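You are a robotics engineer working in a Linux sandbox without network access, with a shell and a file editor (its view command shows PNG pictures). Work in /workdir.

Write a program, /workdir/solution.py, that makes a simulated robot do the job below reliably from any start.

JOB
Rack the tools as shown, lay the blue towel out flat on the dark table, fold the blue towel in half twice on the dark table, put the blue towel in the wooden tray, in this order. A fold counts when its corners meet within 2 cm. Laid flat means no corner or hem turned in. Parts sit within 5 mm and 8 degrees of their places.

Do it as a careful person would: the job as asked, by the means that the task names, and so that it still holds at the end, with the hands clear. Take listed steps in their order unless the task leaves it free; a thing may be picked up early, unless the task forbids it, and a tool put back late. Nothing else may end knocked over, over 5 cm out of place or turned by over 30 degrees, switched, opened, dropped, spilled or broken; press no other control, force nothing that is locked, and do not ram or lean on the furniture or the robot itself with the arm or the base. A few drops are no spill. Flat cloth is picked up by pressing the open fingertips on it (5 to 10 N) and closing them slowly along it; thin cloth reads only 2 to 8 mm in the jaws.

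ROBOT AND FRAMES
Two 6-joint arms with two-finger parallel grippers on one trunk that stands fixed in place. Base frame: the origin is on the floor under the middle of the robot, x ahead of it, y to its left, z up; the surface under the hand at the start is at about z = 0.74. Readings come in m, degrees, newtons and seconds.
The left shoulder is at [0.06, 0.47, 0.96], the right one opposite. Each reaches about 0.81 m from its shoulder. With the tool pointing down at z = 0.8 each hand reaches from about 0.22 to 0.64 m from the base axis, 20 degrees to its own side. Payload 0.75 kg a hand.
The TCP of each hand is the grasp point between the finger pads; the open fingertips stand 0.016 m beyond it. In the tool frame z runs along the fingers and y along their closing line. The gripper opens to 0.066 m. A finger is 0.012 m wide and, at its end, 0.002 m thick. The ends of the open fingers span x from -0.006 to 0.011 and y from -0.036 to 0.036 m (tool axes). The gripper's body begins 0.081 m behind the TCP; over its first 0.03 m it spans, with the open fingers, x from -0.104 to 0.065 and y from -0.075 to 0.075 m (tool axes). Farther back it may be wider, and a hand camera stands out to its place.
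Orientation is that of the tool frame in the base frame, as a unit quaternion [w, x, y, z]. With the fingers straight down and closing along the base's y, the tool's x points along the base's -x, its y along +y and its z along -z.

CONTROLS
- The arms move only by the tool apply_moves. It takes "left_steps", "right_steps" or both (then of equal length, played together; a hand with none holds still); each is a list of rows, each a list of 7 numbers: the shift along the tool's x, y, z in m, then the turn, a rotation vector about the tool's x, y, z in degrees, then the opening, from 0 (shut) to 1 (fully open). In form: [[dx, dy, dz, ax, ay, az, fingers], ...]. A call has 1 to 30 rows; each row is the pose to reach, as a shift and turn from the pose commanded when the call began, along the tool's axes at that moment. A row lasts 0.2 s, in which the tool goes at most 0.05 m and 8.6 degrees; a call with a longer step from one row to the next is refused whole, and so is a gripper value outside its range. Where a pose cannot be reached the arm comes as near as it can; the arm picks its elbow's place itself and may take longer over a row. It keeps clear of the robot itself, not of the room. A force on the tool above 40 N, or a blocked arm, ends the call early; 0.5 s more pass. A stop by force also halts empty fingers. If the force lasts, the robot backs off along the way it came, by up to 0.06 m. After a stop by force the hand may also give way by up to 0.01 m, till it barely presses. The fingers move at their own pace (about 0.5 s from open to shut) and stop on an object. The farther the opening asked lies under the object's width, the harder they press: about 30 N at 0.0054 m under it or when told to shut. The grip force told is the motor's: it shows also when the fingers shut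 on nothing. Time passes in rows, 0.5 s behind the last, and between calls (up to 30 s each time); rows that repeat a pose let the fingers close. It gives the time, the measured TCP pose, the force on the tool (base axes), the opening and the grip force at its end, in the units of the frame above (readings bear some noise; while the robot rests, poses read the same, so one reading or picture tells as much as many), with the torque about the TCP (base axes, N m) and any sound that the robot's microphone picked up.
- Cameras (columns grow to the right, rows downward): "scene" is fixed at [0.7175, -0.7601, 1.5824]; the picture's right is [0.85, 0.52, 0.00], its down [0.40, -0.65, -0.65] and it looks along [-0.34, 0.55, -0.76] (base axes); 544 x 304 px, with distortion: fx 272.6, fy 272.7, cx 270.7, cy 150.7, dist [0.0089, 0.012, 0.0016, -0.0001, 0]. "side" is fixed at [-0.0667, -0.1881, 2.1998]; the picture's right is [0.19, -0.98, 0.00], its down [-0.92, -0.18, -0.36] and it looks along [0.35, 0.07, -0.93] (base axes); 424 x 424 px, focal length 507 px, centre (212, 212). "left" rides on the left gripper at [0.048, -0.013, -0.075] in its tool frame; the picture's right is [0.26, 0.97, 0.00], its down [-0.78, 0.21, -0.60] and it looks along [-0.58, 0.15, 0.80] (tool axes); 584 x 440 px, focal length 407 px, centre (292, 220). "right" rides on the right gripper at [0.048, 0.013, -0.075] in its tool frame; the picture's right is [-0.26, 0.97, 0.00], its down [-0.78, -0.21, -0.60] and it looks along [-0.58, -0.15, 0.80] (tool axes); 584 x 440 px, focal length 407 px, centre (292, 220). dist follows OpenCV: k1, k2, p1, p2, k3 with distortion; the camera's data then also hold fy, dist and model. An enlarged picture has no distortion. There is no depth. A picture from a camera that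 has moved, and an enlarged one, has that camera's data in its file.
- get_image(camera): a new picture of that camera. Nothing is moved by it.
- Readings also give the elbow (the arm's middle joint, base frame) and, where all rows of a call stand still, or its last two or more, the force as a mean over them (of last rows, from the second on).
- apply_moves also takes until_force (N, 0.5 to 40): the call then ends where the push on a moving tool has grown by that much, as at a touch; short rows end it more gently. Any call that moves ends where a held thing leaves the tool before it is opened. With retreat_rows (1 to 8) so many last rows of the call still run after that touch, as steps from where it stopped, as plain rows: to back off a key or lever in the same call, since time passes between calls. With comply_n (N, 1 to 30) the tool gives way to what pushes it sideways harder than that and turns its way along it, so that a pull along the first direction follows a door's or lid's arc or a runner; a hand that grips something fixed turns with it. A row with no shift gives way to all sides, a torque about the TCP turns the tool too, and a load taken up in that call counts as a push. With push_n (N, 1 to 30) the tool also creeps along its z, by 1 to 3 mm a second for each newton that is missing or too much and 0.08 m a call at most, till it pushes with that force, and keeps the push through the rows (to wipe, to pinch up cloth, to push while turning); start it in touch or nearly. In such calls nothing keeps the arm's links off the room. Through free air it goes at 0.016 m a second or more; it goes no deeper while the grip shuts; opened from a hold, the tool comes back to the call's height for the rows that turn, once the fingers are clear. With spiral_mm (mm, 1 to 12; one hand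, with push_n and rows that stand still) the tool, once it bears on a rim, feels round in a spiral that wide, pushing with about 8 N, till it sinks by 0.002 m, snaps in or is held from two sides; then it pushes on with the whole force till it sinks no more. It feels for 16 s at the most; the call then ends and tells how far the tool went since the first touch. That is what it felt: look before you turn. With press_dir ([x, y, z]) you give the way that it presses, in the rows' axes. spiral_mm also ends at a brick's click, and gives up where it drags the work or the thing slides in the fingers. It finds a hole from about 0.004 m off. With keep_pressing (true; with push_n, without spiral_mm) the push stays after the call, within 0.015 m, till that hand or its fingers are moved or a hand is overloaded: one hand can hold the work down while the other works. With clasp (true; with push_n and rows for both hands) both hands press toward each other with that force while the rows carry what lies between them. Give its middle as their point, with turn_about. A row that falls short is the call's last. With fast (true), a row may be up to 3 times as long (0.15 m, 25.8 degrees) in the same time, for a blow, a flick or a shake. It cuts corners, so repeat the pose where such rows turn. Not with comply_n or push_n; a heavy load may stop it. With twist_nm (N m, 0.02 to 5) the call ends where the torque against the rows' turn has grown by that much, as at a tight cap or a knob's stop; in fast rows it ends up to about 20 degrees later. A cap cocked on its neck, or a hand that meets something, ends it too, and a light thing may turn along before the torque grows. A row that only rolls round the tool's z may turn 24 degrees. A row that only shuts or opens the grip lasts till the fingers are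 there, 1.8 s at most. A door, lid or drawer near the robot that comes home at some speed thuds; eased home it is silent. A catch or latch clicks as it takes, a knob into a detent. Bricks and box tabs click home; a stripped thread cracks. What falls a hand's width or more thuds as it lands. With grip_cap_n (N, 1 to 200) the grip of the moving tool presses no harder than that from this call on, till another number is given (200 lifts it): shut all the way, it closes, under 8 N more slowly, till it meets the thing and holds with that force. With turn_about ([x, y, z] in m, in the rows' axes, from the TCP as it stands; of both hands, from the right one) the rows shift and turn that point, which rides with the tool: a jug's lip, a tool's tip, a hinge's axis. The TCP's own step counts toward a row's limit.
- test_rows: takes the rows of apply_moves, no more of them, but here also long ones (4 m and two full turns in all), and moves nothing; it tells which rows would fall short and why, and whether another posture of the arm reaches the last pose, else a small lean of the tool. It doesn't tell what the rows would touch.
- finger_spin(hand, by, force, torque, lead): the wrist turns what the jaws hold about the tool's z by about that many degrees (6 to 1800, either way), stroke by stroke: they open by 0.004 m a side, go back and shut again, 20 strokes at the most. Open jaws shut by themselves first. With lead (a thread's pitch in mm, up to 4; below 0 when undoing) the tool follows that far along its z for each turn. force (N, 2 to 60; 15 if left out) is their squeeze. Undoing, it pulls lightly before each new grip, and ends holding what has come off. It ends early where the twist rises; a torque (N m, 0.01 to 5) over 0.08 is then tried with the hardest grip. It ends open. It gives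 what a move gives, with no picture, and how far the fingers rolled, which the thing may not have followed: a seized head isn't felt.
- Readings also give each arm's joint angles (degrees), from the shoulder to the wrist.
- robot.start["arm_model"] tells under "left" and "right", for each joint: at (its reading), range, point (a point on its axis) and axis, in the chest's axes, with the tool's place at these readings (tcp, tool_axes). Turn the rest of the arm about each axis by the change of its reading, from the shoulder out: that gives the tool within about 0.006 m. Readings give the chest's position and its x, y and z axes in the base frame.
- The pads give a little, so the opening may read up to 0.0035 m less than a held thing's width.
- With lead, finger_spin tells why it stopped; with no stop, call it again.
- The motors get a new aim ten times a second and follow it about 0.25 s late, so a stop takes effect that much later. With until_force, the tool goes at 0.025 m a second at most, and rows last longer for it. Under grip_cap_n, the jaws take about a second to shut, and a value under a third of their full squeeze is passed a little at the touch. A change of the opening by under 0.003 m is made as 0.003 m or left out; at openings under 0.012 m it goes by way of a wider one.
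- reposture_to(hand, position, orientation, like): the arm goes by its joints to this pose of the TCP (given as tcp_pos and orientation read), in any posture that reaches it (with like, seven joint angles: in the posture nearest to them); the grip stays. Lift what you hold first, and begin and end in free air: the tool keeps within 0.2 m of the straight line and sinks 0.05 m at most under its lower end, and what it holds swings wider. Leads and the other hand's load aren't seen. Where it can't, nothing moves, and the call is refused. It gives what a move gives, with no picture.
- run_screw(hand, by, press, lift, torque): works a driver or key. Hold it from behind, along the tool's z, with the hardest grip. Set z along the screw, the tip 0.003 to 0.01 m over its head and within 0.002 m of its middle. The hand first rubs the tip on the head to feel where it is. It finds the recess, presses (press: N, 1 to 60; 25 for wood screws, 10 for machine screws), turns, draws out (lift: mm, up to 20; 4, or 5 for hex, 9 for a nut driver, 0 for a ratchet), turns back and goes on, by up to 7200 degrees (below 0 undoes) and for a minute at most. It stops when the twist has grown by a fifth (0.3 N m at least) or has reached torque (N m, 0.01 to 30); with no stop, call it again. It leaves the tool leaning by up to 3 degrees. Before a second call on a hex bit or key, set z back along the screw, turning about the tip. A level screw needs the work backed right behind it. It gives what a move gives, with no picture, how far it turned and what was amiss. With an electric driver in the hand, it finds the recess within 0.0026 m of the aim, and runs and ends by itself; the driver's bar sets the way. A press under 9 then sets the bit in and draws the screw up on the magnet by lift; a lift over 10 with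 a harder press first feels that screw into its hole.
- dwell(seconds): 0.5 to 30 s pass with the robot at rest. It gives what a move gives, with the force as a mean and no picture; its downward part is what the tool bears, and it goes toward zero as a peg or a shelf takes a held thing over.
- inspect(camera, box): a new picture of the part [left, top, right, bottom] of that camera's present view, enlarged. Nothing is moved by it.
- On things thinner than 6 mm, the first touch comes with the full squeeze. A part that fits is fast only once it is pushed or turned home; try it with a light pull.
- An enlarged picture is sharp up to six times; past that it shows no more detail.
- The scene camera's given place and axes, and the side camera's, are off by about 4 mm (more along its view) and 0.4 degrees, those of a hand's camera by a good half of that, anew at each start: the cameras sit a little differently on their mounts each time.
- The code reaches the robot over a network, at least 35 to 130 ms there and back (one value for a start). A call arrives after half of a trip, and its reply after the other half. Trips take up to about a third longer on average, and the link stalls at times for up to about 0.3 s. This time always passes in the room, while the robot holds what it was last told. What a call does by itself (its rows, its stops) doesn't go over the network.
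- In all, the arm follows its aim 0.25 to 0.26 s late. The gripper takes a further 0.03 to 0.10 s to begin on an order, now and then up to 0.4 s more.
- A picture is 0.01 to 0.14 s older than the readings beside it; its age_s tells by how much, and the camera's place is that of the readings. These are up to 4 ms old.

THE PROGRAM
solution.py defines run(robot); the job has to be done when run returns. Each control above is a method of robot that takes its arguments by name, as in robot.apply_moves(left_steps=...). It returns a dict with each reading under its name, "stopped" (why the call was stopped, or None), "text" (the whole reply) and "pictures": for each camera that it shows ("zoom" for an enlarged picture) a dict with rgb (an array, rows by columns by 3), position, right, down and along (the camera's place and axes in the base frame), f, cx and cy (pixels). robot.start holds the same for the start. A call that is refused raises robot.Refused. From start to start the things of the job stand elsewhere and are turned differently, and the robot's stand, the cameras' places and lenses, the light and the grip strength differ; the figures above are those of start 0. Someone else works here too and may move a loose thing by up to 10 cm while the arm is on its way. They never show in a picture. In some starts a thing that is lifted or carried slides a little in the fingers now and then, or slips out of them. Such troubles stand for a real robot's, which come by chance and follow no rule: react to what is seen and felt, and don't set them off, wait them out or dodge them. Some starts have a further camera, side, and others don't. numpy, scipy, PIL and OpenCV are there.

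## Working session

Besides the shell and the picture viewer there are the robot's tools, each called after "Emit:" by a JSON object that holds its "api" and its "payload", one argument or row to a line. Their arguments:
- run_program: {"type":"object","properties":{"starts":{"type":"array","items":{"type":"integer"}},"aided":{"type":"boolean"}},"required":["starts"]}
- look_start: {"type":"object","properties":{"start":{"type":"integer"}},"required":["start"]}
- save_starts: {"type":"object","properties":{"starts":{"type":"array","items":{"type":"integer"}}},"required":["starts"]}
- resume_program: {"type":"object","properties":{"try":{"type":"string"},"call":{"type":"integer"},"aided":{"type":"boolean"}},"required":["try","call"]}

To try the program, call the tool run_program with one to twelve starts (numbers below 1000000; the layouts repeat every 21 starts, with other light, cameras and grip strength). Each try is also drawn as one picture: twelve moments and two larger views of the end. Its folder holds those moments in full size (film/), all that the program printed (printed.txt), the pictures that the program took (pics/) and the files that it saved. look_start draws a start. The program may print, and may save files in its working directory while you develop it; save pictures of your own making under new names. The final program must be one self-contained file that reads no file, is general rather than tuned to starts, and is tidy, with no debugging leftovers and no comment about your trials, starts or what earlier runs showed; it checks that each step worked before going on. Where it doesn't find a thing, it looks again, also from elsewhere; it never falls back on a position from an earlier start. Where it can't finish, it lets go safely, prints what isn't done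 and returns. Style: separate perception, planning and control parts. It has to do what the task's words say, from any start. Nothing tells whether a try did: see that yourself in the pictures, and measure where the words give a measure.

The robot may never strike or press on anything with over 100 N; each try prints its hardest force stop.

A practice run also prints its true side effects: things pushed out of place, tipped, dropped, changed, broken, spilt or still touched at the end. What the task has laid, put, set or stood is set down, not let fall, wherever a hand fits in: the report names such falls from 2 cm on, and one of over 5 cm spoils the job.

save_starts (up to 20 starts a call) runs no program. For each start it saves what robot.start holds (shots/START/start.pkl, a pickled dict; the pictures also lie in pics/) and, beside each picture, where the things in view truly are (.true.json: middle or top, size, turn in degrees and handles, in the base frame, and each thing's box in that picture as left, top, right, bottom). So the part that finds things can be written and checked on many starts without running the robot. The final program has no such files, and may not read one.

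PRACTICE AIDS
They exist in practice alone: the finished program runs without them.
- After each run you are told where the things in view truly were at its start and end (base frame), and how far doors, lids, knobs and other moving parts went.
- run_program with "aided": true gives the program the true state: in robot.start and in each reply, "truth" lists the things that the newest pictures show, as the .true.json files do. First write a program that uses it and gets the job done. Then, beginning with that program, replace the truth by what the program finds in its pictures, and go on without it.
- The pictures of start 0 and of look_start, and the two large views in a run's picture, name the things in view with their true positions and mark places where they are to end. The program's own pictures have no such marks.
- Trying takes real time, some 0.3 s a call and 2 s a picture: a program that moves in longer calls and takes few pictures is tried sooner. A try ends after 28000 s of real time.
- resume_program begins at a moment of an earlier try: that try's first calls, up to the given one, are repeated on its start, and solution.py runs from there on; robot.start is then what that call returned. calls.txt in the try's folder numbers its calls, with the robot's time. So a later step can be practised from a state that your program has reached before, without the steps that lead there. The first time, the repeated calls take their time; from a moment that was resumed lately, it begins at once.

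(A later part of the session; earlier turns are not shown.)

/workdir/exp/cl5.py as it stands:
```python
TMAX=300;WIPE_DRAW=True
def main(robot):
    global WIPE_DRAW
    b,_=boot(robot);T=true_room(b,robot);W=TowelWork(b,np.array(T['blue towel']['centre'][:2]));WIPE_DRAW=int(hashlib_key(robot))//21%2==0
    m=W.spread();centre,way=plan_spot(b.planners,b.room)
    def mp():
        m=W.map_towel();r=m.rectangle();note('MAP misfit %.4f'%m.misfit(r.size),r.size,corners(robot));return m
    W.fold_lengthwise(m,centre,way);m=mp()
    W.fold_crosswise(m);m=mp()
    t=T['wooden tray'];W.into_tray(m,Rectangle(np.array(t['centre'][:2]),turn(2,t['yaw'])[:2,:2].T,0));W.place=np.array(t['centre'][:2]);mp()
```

```bash
cd /workdir && wc -l src/*.py exp/dev*.py exp/cl5.py && cat src/a_geometry.py
```

```text
  266 src/a_geometry.py
  215 src/b_views.py
  178 src/e_towel_sight.py
  127 src/g_planning.py
   76 src/h_towel_plan.py
  199 src/m_control.py
   27 src/p_survey.py
  332 src/r_towel.py
   54 exp/dev.py
    8 exp/dev2.py
   20 exp/dev3.py
   10 exp/cl5.py
 1512 total
"""Rack the bar tools as the leaflet shows, then spread, fold and put away the blue towel.

Parts: geometry and kinematics, perception, planning, control, and the job itself.
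Lengths are in metres, angles in degrees unless a name says otherwise, places in the base frame.
"""
from collections import namedtuple

import cv2
import numpy as np
from scipy import ndimage
from scipy.spatial.transform import Rotation

# ======================================================================================
# Geometry and kinematics
# ======================================================================================

HANDS = ("left", "right")
OTHER = {"left": "right", "right": "left"}
SIDE = {"left": 1.0, "right": -1.0}
TABLE_Z = 0.74
TABLE_FRONT = 0.26
UP = np.array([0.0, 0.0, 1.0])
FINGERS_DOWN = np.diag([-1.0, 1.0, -1.0])
MAX_OPENING = 0.066
TIP_LENGTH = 0.016
CAMERA_PLACE = {"left": np.array([0.0477, -0.0125, -0.075]), "right": np.array([0.0477, 0.0125, -0.075])}

FINGERTIP = np.array([0.003, 0.0, TIP_LENGTH])
PATH_POINTS = 33

# Balls (x, y, z, radius) in the tool frame; a finger's y counts outward from its pad.
FINGER_BALLS = np.array([[-0.002, 0.001, 0.013, 0.003], [0.008, 0.001, 0.013, 0.003], [-0.004, 0.003, 0.0, 0.005],
                         [0.009, 0.003, 0.0, 0.005], [-0.008, 0.006, -0.018, 0.007], [0.013, 0.006, -0.018, 0.007],
                         [-0.012, 0.010, -0.040, 0.010], [0.020, 0.010, -0.040, 0.010], [-0.010, 0.012, -0.064, 0.014],
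                         [0.012, 0.012, -0.064, 0.014]])
GRIPPER_BALLS = np.array([[x, y, -0.096, 0.018] for x in (-0.012, 0.012) for y in np.linspace(-0.06, 0.06, 6)]
                         + [[0.054, y, -0.085, 0.014] for y in (-0.012, 0.012)]
                         + [[0.036, 0.0, -0.090, 0.014], [-0.080, 0.0, -0.113, 0.031], [-0.048, 0.0, -0.122, 0.022],
                            [0.0, 0.0, -0.125, 0.036], [0.0, 0.0, -0.160, 0.044], [0.0, 0.0, -0.200, 0.046]])

Pose = namedtuple("Pose", "p R")


class Trouble(Exception):
    """A step did not work, and no way is left to put it right."""


def unit(v):
    v = np.asarray(v, float)
    return v / np.maximum(np.linalg.norm(v, axis=-1, keepdims=True), 1e-12)


def length(v):
    return np.linalg.norm(v, axis=-1)


def wrap(angle):
    return (angle + 180.0) % 360.0 - 180.0


def bearing(v):
    return np.degrees(np.arctan2(v[..., 1], v[..., 0]))


def direction(angle):
    return np.stack([np.cos(np.radians(angle)), np.sin(np.radians(angle))], -1)


def across(v):
    """The plane vector turned a quarter turn to the left."""
    return np.stack([-v[..., 1], v[..., 0]], -1)


def at_height(xy, z):
    xy = np.asarray(xy, float)[..., :2]
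    return np.concatenate([xy, np.broadcast_to(z, xy.shape[:-1])[..., None]], -1)


def turn(axis, angle):
    """Rotation matrices about the axis 0, 1 or 2."""
    c, s = np.cos(np.radians(angle)), np.sin(np.radians(angle))
    R = np.zeros(np.shape(angle) + (3, 3))
    i, j = (axis + 1) % 3, (axis + 2) % 3
    R[..., axis, axis] = 1.0
    R[..., i, i], R[..., j, j], R[..., j, i], R[..., i, j] = c, c, s, -s
    return R


def from_rotvec(v):
    return Rotation.from_rotvec(v, degrees=True).as_matrix()


def to_rotvec(R):
    return Rotation.from_matrix(R).as_rotvec(degrees=True)


def nearest_rotation(M):
    u, _, vt = np.linalg.svd(M)
    return u @ vt


def attitude(yaw, tilt=0.0, lean=0.0):
    """Tool axes: the camera looks along yaw; the fingers are tilted that way and leant to its left."""
    return turn(2, yaw) @ turn(0, lean) @ turn(1, -np.asarray(tilt)) @ FINGERS_DOWN


def tipped(yaw, toward, angle):
    """Tool axes: first fingers down at this yaw, then tipped by the angle so that they point toward a bearing."""
    return turn(2, toward) @ turn(1, -np.asarray(angle)) @ turn(2, yaw - toward) @ FINGERS_DOWN


def yaw_of(R):
    """The yaw that the tool would have if it were tipped back to fingers down."""
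    return bearing(np.array([R[1, 1] - R[0, 0], -R[1, 0] - R[0, 1]]))


def tool_at(place, R, point=FINGERTIP):
    """The tool pose with these axes that brings a point of the tool to the place."""
    return Pose(place - R @ point, R)


def options(*ranges):
    """All combinations of the values, as one array for each range."""
    return [grid.ravel() for grid in np.meshgrid(*ranges, indexing="ij")]


def raised(pose, height):
    return Pose(pose.p + height * UP, pose.R)


def gauss_newton(residuals, x, steps, rounds, scale=None, robust_rows=None):
    """Minimise squared residuals; the first robust_rows of them count by a Cauchy loss of that scale."""
    x = np.array(x, float)
    for _ in range(rounds):
        r = residuals(x)
        J = np.stack([(residuals(x + d) - r) / d.sum() for d in np.diag(steps)], 1)
        w = np.ones(len(r))
        if scale is not None:
            w[:robust_rows] = 1.0 / (1.0 + (r[:robust_rows] / scale) ** 2)
        x -= np.linalg.lstsq(J * np.sqrt(w)[:, None], r * np.sqrt(w), rcond=None)[0]
    return x


class ArmModel:
    """Kinematics of one arm, with the errors of its joint readings and of its camera's mount."""

    JOINTS = [0, 1, 3, 4, 5, 6]

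    def __init__(self, hand, start):
        model = start["arm_model"][hand]
        chest = np.array(start["chest position"])
        points = np.array(model["point"])[self.JOINTS] + chest
        tcp = np.array(model["tcp"]) + chest
        upper = points[2] - points[1]
        self.hand = hand
        self.shoulder = points[1]
        self.upper = length(upper)
        self.fore = length(points[4] - points[2])
        self.wrist = length(tcp - points[4])
        self.sense = np.sign(model["axis"][0][2])
        outward = upper[:2] @ direction(self.sense * model["at"][0])
        self.crook = np.degrees(np.arctan2(outward, upper[2])) - model["at"][1]
        self.limits = np.array(model["range"])[self.JOINTS]
        axes = nearest_rotation(np.array(model["tool_axes"]).T)
        camera = camera_pose(start["pictures"][hand])
        self.mount = Pose(CAMERA_PLACE[hand], axes.T @ camera.R)
        self.camera_bias = camera.p - tcp - axes @ self.mount.p
        self.errors = np.zeros(12)

    def links(self, q):
        """Elbow, wrist and tool pose at true joint angles."""
        q = np.asarray(q, float)
        heading = turn(2, self.sense * q[..., 0])
        elbow = self.shoulder + self.upper * (heading @ turn(1, q[..., 1] + self.crook))[..., 2]
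        fore = heading @ turn(1, q[..., 1] + q[..., 2] - 90.0)
        wrist = elbow + self.fore * fore[..., 0]
        R = fore @ turn(0, self.sense * q[..., 3]) @ turn(1, q[..., 4]) @ turn(0, self.sense * q[..., 5]) @ turn(1, 90.0)
        return elbow, wrist, Pose(wrist + self.wrist * R[..., 2], R)

    def forward(self, q):
        return self.links(q)[2]

    def inverse(self, pose):
        """Joint angles with the elbow up and the forearm rolled least; a pose too far off gives a straight arm."""
        w = pose.p - self.wrist * pose.R[..., 2] - self.shoulder
        heading = np.degrees(np.arctan2(w[..., 1], w[..., 0]))
        d = length(w)
        a, b = self.upper, self.fore
        at_shoulder = np.degrees(np.arccos(np.clip((a * a + d * d - b * b) / (2 * a * d), -1, 1)))
        at_elbow = np.degrees(np.arccos(np.clip((d * d - a * a - b * b) / (2 * a * b), -1, 1)))
        q2 = np.degrees(np.arctan2(length(w[..., :2]), w[..., 2])) - at_shoulder - self.crook
        q3 = at_elbow + self.crook
        M = np.swapaxes(turn(2, heading) @ turn(1, q2 + q3 - 90.0), -1, -2) @ pose.R @ turn(1, -90.0)
        way = np.where(M[..., 2, 0] > 0, -1.0, 1.0)
        q4 = np.degrees(np.arctan2(way * M[..., 1, 0], -way * M[..., 2, 0]))
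        q5 = way * np.degrees(np.arccos(np.clip(M[..., 0, 0], -1, 1)))
        q6 = np.degrees(np.arctan2(way * M[..., 0, 1], way * M[..., 0, 2]))
        return np.stack([self.sense * heading, q2, q3, self.sense * q4, q5, self.sense * q6], -1)

    def ease(self, q):
        """Degrees left to the nearest joint limit, straight elbow or far-rolled forearm."""
        read = q - self.errors[:6]
        room = np.minimum(read - self.limits[:, 0], self.limits[:, 1] - read).min(-1) - 3.0
        return np.minimum(room, np.minimum(q[..., 2] - self.crook - 18.0, 75.0 - np.abs(q[..., 3])))

    def heading(self, p):
        return bearing(np.asarray(p)[..., :2] - self.shoulder[:2])

    def true_joints(self, read, angles):
        """True joint angles for a pose as read; the coarser angle readings settle a nearly straight wrist."""
        q = np.array(angles, float)[self.JOINTS]
        fine = self.inverse(read)
        return (fine if np.abs(fine - q).max() < 2.0 else q) + self.errors[:6]

    def camera_joints(self, camera):
        """The joint readings at which the camera is said to have this pose."""
        R = camera.R @ self.mount.R.T
        return self.inverse(Pose(camera.p - self.camera_bias - R @ self.mount.p, R))

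    def true_camera(self, joints, errors=None):
        e = self.errors if errors is None else errors
        tool = self.forward(joints + e[:6])
        return Pose(tool.p + tool.R @ (self.mount.p + e[6:9]), tool.R @ from_rotvec(e[9:]) @ self.mount.R)

    def glide(self, start, end, points=None, turning=None):
        """Joint path on which the TCP goes straight, or through the points, while the wrist joints turn evenly."""
        if points is None:
            points = np.linspace(self.forward(start).p, self.forward(end).p, PATH_POINTS)
        if turning is None:
            turning = np.linspace(0.0, 1.0, len(points))
        q = start + turning[:, None] * (end - start)
        for _ in range(7):
            p = self.forward(q).p
            J = np.stack([(self.forward(q + 0.01 * step).p - p) / 0.01 for step in np.eye(6)[:3]], -1)
            pull = np.linalg.solve(J @ np.swapaxes(J, 1, 2) + 1e-8 * np.eye(3), (points - p)[..., None])
            q[:, :3] += np.clip((np.swapaxes(J, 1, 2) @ pull)[..., 0], -15.0, 15.0)
        return q

    def straight(self, start, pose):
        """Joint path on which the tool shifts and turns evenly to a pose nearby."""
        p, R = self.forward(start)
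        t = np.linspace(0.0, 1.0, PATH_POINTS)[:, None]
        return self.inverse(Pose(p + t * (pose.p - p), from_rotvec(t * to_rotvec(pose.R @ R.T)) @ R))

    def balls(self, q, opening):
        """Centres and radii of balls that cover the fingers, the gripper and the arm."""
        elbow, wrist, tool = self.links(q)
        finger = FINGER_BALLS + [0.0, opening / 2, 0.0, 0.0]
        hand = np.concatenate([finger, finger * [1.0, -1.0, 1.0, 1.0], GRIPPER_BALLS])
        t = np.linspace(0.0, 1.0, 7)[1:, None]
        centres = [tool.p[..., None, :] + hand[:, :3] @ np.swapaxes(tool.R, -1, -2),
                   wrist[..., None, :] + t * (elbow - wrist)[..., None, :]]
        return np.concatenate(centres, -2), np.append(hand[:, 3], [0.042] * len(t))

    def looking_at(self, target, yaw, pitch, distance, lean=0.0):
        """The tool pose that puts the target between the fingers in the picture, seen pitch degrees off the vertical."""
        sight = unit(np.array([0.0, 0.0, TIP_LENGTH]) - self.mount.p)
        R = attitude(yaw, pitch - np.degrees(np.arctan2(-sight[0], sight[2])), lean)
        return Pose(np.asarray(target) - R @ self.mount.p - np.asarray(distance)[..., None] * (R @ sight), R)


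def camera_pose(picture):
    axes = np.array([picture["right"], picture["down"], picture["along"]], float).T
    return Pose(np.array(picture["position"], float), nearest_rotation(axes))
```

```bash
cd /workdir && cat src/m_control.py src/p_survey.py src/g_planning.py
```

```text
# ======================================================================================
# Control: moving the arms
# ======================================================================================

class Arm:
    """What is known of one arm: its model, the joint angles last commanded and the latest readings."""

    def __init__(self, hand, start):
        self.hand = hand
        self.model = ArmModel(hand, start)
        self.take_readings(start)
        self.command = self.joints
        self.command_known = True
        self.grip = self.width

    def take_readings(self, reply):
        w, x, y, z = reply[self.hand + "_orientation"]
        self.read = Pose(np.array(reply[self.hand + "_tcp_pos"]), Rotation.from_quat([x, y, z, w]).as_matrix())
        self.angles = [float(angle) for angle in reply[self.hand + "_joint angles"]]
        self.force = np.array(reply.get(self.hand + "_mean force", reply[self.hand + "_force"]))
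        self.width = reply[self.hand + "_gripper_width"]
        self.squeeze = reply[self.hand + "_finger_force"]

    @property
    def joints(self):
        return self.model.true_joints(self.read, self.angles)

    @property
    def command(self):
        """The true joint angles that the arm would have without the sag and friction of its joints."""
        return self._sent + self.model.errors[:6]

    @command.setter
    def command(self, q):
        self._sent = q - self.model.errors[:6]

    @property
    def pose(self):
        """Where the tool truly is."""
        return self.model.forward(self.joints)

    @property
    def aim(self):
        return self.model.forward(self.command)

    @property
    def fingertip(self):
        return self.pose.p + self.pose.R @ FINGERTIP

    def allowing_for_lag(self, target):
        """The aim that brings the tool to the target if it keeps its present lag."""
        pose, aim = self.pose, self.aim
        return Pose(target.p + aim.p - pose.p, aim.R @ pose.R.T @ target.R)

    def rows(self, path, grips):
        p, R = self.model.forward(self._sent)
        poses = self.model.forward(path - self.model.errors[:6])
        shifts, turns = (poses.p - p) @ R, to_rotvec(R.T @ poses.R)
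        return np.column_stack([shifts, turns, np.clip(grips / MAX_OPENING, 0.0, 1.0)]).tolist()


def eased(count):
    """Fractions of a way for so many rows, with a gentle start and end."""
    speed = np.minimum(np.minimum(np.arange(count) + 1, count - np.arange(count)), 2.5)
    return np.cumsum(speed) / speed.sum()


def resampled(path, fractions):
    return np.stack([np.interp(fractions, np.linspace(0.0, 1.0, len(path)), column) for column in path.T], -1)


class Body:
    """Both arms and the cameras. All poses and angles are true ones; the readings' errors are dealt with here."""

    ROW_TIME = 0.2

    def __init__(self, robot):
        self.robot = robot
        self.room = Room()
        self.arms = {hand: Arm(hand, robot.start) for hand in HANDS}
        self.models = {hand: arm.model for hand, arm in self.arms.items()}
        self.planners = {hand: Planner(self.arms[hand], self.arms[OTHER[hand]], self.room) for hand in HANDS}
        self.fixed_cameras = [name for name in robot.start["pictures"] if name not in HANDS]
        self.reply = robot.start

    def _call(self, name, **arguments):
        self.reply = getattr(self.robot, name)(**arguments)
        for arm in self.arms.values():
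            arm.take_readings(self.reply)

    def look(self, camera):
        """A new view, with the robot's own parts marked as blocked."""
        picture = self.robot.get_image(camera=camera)["pictures"][camera]
        view = View(picture, self.models[camera], self.arms[camera].width) if camera in HANDS else View(picture)
        for hand, arm in self.arms.items():
            if hand != camera:
                view.hide_balls(*arm.model.balls(arm.joints, arm.width))
        return view

    def wait(self, seconds):
        self._call("dwell", seconds=seconds)

    def play(self, rows, grips=None, **how):
        """Run rows of joint angles, the same number for each hand. Returns whether all of them were run."""
        count = len(next(iter(rows.values())))
        grips = {hand: np.broadcast_to((grips or {}).get(hand, self.arms[hand].grip), count) for hand in rows}
        for part in np.array_split(np.arange(count), -(-count // 30)):
            steps = {hand + "_steps": self.arms[hand].rows(rows[hand][part], grips[hand][part]) for hand in rows}
            self._call("apply_moves", **steps, **how)
            cut_short = bool(self.reply["stopped"]) or any("out of reach" in key for key in self.reply)
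            for hand in rows:
                arm = self.arms[hand]
                arm.grip, arm.command = float(grips[hand][part[-1]]), rows[hand][part[-1]]
                if cut_short:
                    arm.command, arm.command_known = arm.joints, False
                elif "push_n" in how:
                    aim = arm.aim
                    way = aim.R @ how.get("press_dir", (0.0, 0.0, 1.0))
                    crept = way * ((arm.pose.p - aim.p) @ way + 0.003)
                    arm.command, arm.command_known = arm.model.inverse(Pose(aim.p + crept, aim.R)), False
            if cut_short:
                return False
        return True

    def follow(self, paths, speed=0.2, hold=0, grips=None, **how):
        """Lead the hands along their paths in step, at this speed at the most, and stay for some rows."""
        fine = np.linspace(0.0, 1.0, 129)
        costs = np.full(128, 1e-4)
        for hand, path in paths.items():
            q = resampled(path, fine)
            p, R = self.models[hand].forward(q)
            costs = np.max([costs, length(np.diff(p, axis=0)) / (speed * self.ROW_TIME), np.abs(np.diff(q, axis=0)).max(1) / 12.0,
                            length(to_rotvec(np.swapaxes(R[:-1], 1, 2) @ R[1:])) / 7.8], 0)
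        count = int(np.ceil(costs.sum()))
        while np.diff(eased(count), prepend=0.0).max() * costs.sum() > 1.0:
            count += 1
        stations = np.interp(np.append(eased(count), [1.0] * hold) * costs.sum(), np.append(0.0, np.cumsum(costs)), fine)
        return self.play({hand: resampled(path, stations) for hand, path in paths.items()}, grips, **how)

    def glide(self, goals, speed=0.2, hold=0, grips=None):
        """Go straight to these postures."""
        paths = {hand: self.models[hand].glide(self.arms[hand].command, goal) for hand, goal in goals.items()}
        return self.follow(paths, speed, hold, grips)

    def travel(self, goals, speed=0.2, hold=0, grips=None, gap=0.03, **how):
        """Go to these postures by free routes; both arms at once if they keep clear of each other that way."""
        for hand in goals:
            self.regain_command(hand)
        if len(goals) == 2:
            paths = {hand: self.planners[hand].route(goal, gap, other=False, **how) for hand, goal in goals.items()}
            apart = [self.planners["left"].clearance(paths["left"], other=other, **how) for other in (paths["right"], False)]
            if (apart[0] >= np.minimum(apart[1], min(apart[0][0], apart[0][-1], 0.03))).all():
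                return self.follow(paths, speed, hold, grips)
        order = sorted(goals, key=lambda hand: -self.planners[hand].clearance(goals[hand], **how))
        return all([self.follow({hand: self.planners[hand].route(goals[hand], gap, **how)}, speed, hold, grips) for hand in order])

    def shift(self, aims, speed=0.1, hold=0, grips=None, **how):
        """Move the aims straight to poses nearby."""
        paths = {hand: self.models[hand].straight(self.arms[hand].command, aim) for hand, aim in aims.items()}
        for hand, path in paths.items():
            if np.abs(np.diff(path, axis=0)).max() > 20.0:
                paths[hand] = self.models[hand].glide(self.arms[hand].command, path[-1])
        return self.follow(paths, speed, hold, grips, **how)

    def lift(self, hands, height, speed=0.1, **how):
        return self.shift({hand: raised(self.arms[hand].aim, height) for hand in hands}, speed, **how)

    def settle(self, targets, speed=0.08, **how):
        """Move so that the tools, not just their aims, come to the targets."""
        return self.shift({hand: self.arms[hand].allowing_for_lag(t) for hand, t in targets.items()}, speed, 1, **how)

    def set_grips(self, grips, rows=1, **how):
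        """Open or shut the fingers evenly over so many rows, the arms at rest."""
        t = np.arange(1, rows + 1) / rows
        ramps = {hand: self.arms[hand].grip + t * (grip - self.arms[hand].grip) for hand, grip in grips.items()}
        return self.play({hand: np.tile(self.arms[hand].command, (rows, 1)) for hand in grips}, ramps, **how)

    def pushing(self, hands, force, way=-UP):
        """What a call needs to push with this force: one hand this way, two hands each along its fingers."""
        first, *others = hands
        return {"push_n": force} if others else {"push_n": force, "press_dir": (self.arms[first].aim.R.T @ way).tolist()}

    def press(self, hands, force, rows, way=-UP, **how):
        """Creep on till the tools push with that force."""
        return self.set_grips({hand: self.arms[hand].grip for hand in hands}, rows, **self.pushing(hands, force, way), **how)

    def regain_command(self, hand):
        """In free air, give the arm an absolute pose again after a call that ended at an unknown one."""
        arm = self.arms[hand]
        if not arm.command_known:
            pose = raised(arm.read, 0.008)
            x, y, z, w = Rotation.from_matrix(pose.R).as_quat()
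            try:
                self._call("reposture_to", hand=hand, position=pose.p.tolist(), orientation=[w, x, y, z], like=arm.angles)
            except self.robot.Refused:
                return
            arm.command, arm.command_known = arm.model.inverse(pose) + arm.model.errors[:6], True


# ======================================================================================
# Control: first look round
# ======================================================================================

# Views for the calibration and the first search: spot on the table (y toward the hand's own
# side), yaw (toward that side), pitch, distance and lean.
SURVEY = (((0.46, 0.06), -55.0, 32.0, 0.42, 0.0),
          ((0.47, 0.16), -100.0, 18.0, 0.38, 10.0),
          ((0.42, 0.36), -120.0, 12.0, 0.38, -10.0),
          ((0.58, 0.26), -25.0, 28.0, 0.40, 12.0),
          ((0.38, 0.22), -20.0, 2.0, 0.34, -12.0),
          ((0.45, 0.44), 35.0, 15.0, 0.38, 0.0),
          ((0.55, 0.46), 0.0, 26.0, 0.40, -12.0))


def survey(body):
    """Look over the table with both hands and calibrate the arms on those views."""
    views = []
    for (x, y), yaw, pitch, distance, lean in SURVEY:
        goals = {hand: model.inverse(model.looking_at((x, SIDE[hand] * y, TABLE_Z), SIDE[hand] * yaw, pitch, distance, SIDE[hand] * lean))
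                 for hand, model in body.models.items()}
        body.glide(goals, hold=2, grips=dict.fromkeys(HANDS, MAX_OPENING))
        views += [body.look(hand) for hand in HANDS]
    matches = calibrate(body.models, views)
    return views, matches


# ======================================================================================
# Planning: free space, postures and routes
# ======================================================================================

class Solid:
    """An upright block with rounded edges; with no half sizes it is a cylinder."""

    def __init__(self, centre, top, half=(0.0, 0.0), yaw=0.0, radius=0.0):
        self.centre, self.top, self.half = np.array(centre[:2], float), top, np.array(half)
        self.axes, self.radius = turn(2, yaw)[:2, :2], radius

    def ground_distance(self, points):
        beyond = np.abs((points[..., :2] - self.centre) @ self.axes) - self.half
        return length(np.maximum(beyond, 0.0)) + np.minimum(beyond.max(-1), 0.0) - self.radius

    def distance(self, points):
        aside, above = self.ground_distance(points), points[..., 2] - self.top
        return np.hypot(np.maximum(aside, 0.0), np.maximum(above, 0.0)) + np.minimum(np.maximum(aside, above), 0.0)


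class Room:
    """The things that the arms have to keep clear of, by name."""

    def __init__(self):
        self.solids = {"base plate": [Solid((0.0, 0.0), 0.835, (0.185, 0.61))]}
        self.wall_y = 0.65

    def distance(self, points, ignore=()):
        nearest = self.wall_y - points[..., 1]
        for name, solids in self.solids.items():
            for solid in solids if name not in ignore else ():
                nearest = np.minimum(nearest, solid.distance(points))
        return nearest

    def free_ground(self, places, ignore=()):
        """How far places on the table are from any thing and from the table's front edge."""
        return np.minimum(self.distance(at_height(places, TABLE_Z), ignore), places[..., 0] - TABLE_FRONT)


class Planner:
    """Chooses postures and routes for one arm. Postures are true joint angles, paths are arrays of them."""

    FINGERS = 2 * len(FINGER_BALLS)

    def __init__(self, arm, other_arm, room):
        self.arm, self.model, self.other_arm, self.room = arm, arm.model, other_arm, room
        self.load = np.zeros((0, 4))

    def clearance(self, q, opening=None, ignore=(), touch_table=False, other=None):
        """The least gap between the arm, with its load, and anything else.

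        The other arm counts at its present posture, at the one given, or with other=False not at all.
        """
        centres, radii = self.model.balls(q, self.arm.grip if opening is None else opening)
        above_table = centres[..., 2] - radii - TABLE_Z
        gaps = np.minimum(self.room.distance(centres, ignore) - radii, 1.0)
        first = self.FINGERS if touch_table else 0
        gaps = np.minimum(gaps.min(-1), above_table[..., first:].min(-1))
        if len(self.load):
            tool = self.model.forward(q)
            load = tool.p[..., None, :] + self.load[:, :3] @ np.swapaxes(tool.R, -1, -2)
            gaps = np.minimum(gaps, (self.room.distance(load, ignore) - self.load[:, 3]).min(-1))
        if other is not False:
            theirs, their_radii = self.other_arm.model.balls(self.other_arm.joints if other is None else other, self.other_arm.grip)
            apart = length(centres[..., ::2, None, :] - theirs[..., None, ::2, :]) - radii[::2, None] - their_radii[::2]
            gaps = np.minimum(gaps, apart.min((-1, -2)) - 0.02)
        return gaps

    def usable(self, poses):
        """Postures for the poses, and their ease; a nearly straight wrist counts as uneasy."""
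        q = self.model.inverse(poses)
        return q, np.minimum(self.model.ease(q), np.abs(q[..., 4]) - 10.0)

    def choose(self, poses, cost, gap=0.03, **how):
        """Index and posture of the cheapest pose that the arm reaches with room to spare; None if there is none."""
        q, ease = self.usable(poses)
        cost = cost + 0.1 * np.maximum(12.0 - ease, 0.0)
        order = np.array([i for i in np.argsort(cost) if ease[i] > 0], int)
        for part in np.array_split(order, len(order) // 60 + 1):
            free = part[self.clearance(q[part], **how) >= gap]
            if len(free):
                return free[0], q[free[0]]
        return None

    def is_smooth(self, path):
        return self.model.ease(path).min() > -3.0 and np.abs(np.diff(path, axis=0)).max() < 20.0

    def route(self, goal, gap=0.03, **how):
        """A path to the goal posture: straight if that is free, else over the things or round by the shoulder."""
        start = self.arm.command
        a, b = self.model.forward(start).p, self.model.forward(goal).p
        t = np.linspace(0.0, 1.0, 2 * PATH_POINTS)
        ends = np.minimum(self.clearance(np.array([start, goal]), **how), gap) - 0.004
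        best = None
        for height, inward in ((0.0, 0.0), (0.95, 0.0), (1.02, 0.0), (1.10, 0.0), (1.02, 0.1), (1.10, 0.15), (1.2, 0.1)):
            up_a, up_b = (at_height(p, max(p[2], height)) for p in (a, b))
            middle = (up_a + up_b) / 2
            corners = np.array([a, up_a, middle + inward * at_height(unit((self.model.shoulder - middle)[:2]), 0.0), up_b, b])
            along = np.append(0.0, np.cumsum(length(np.diff(corners, axis=0)) + 1e-5))
            points = np.stack([np.interp(t * along[-1], along, c) for c in corners.T], -1)
            turning = np.clip((t * along[-1] - 0.6 * along[1]) / (0.4 * along[3] + 0.6 * (along[4] - along[1])), 0.0, 1.0)
            path = self.model.glide(start, goal, points, turning)
            if not self.is_smooth(path):
                continue
            needed = np.minimum(gap - 0.004, np.minimum(ends[0] + 0.25 * length(points - a), ends[1] + 0.25 * length(points - b)))
            spare = (self.clearance(path, **how) - needed).min()
            if spare >= 0:
                return path
            if best is None or spare > best[0]:
                best = spare, path
        if best is None or best[0] < -0.6 * gap:
            raise Trouble("the %s arm finds no free way" % self.arm.hand)
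        return best[1]

    def viewpoint(self, target, distance, pitch=15.0, yaw=None, avoid=()):
        """A posture that shows the target about so; sights near those to avoid cost more. None if out of reach."""
        heading = self.model.heading(target)
        yaws, pitches, distances = options(heading + np.arange(-120, 121, 15), np.arange(-5, 61, 5), np.array([0.85, 1.0, 1.2]) * distance)
        poses = self.model.looking_at(target, yaws, pitches, distances)
        cost = np.abs(pitches - pitch) / 12 + np.abs(distances / distance - 1.0) * 3 + np.abs(wrap(yaws - (heading if yaw is None else yaw))) / 90
        sights = unit(poses.p + poses.R @ self.model.mount.p - target)
        for place in avoid:
            cost += 6.0 * np.maximum(1.0 - length(sights - unit(place - target)) / 0.45, 0.0)
        found = self.choose(poses, cost, gap=0.04, opening=MAX_OPENING)
        return None if found is None else found[1]
```

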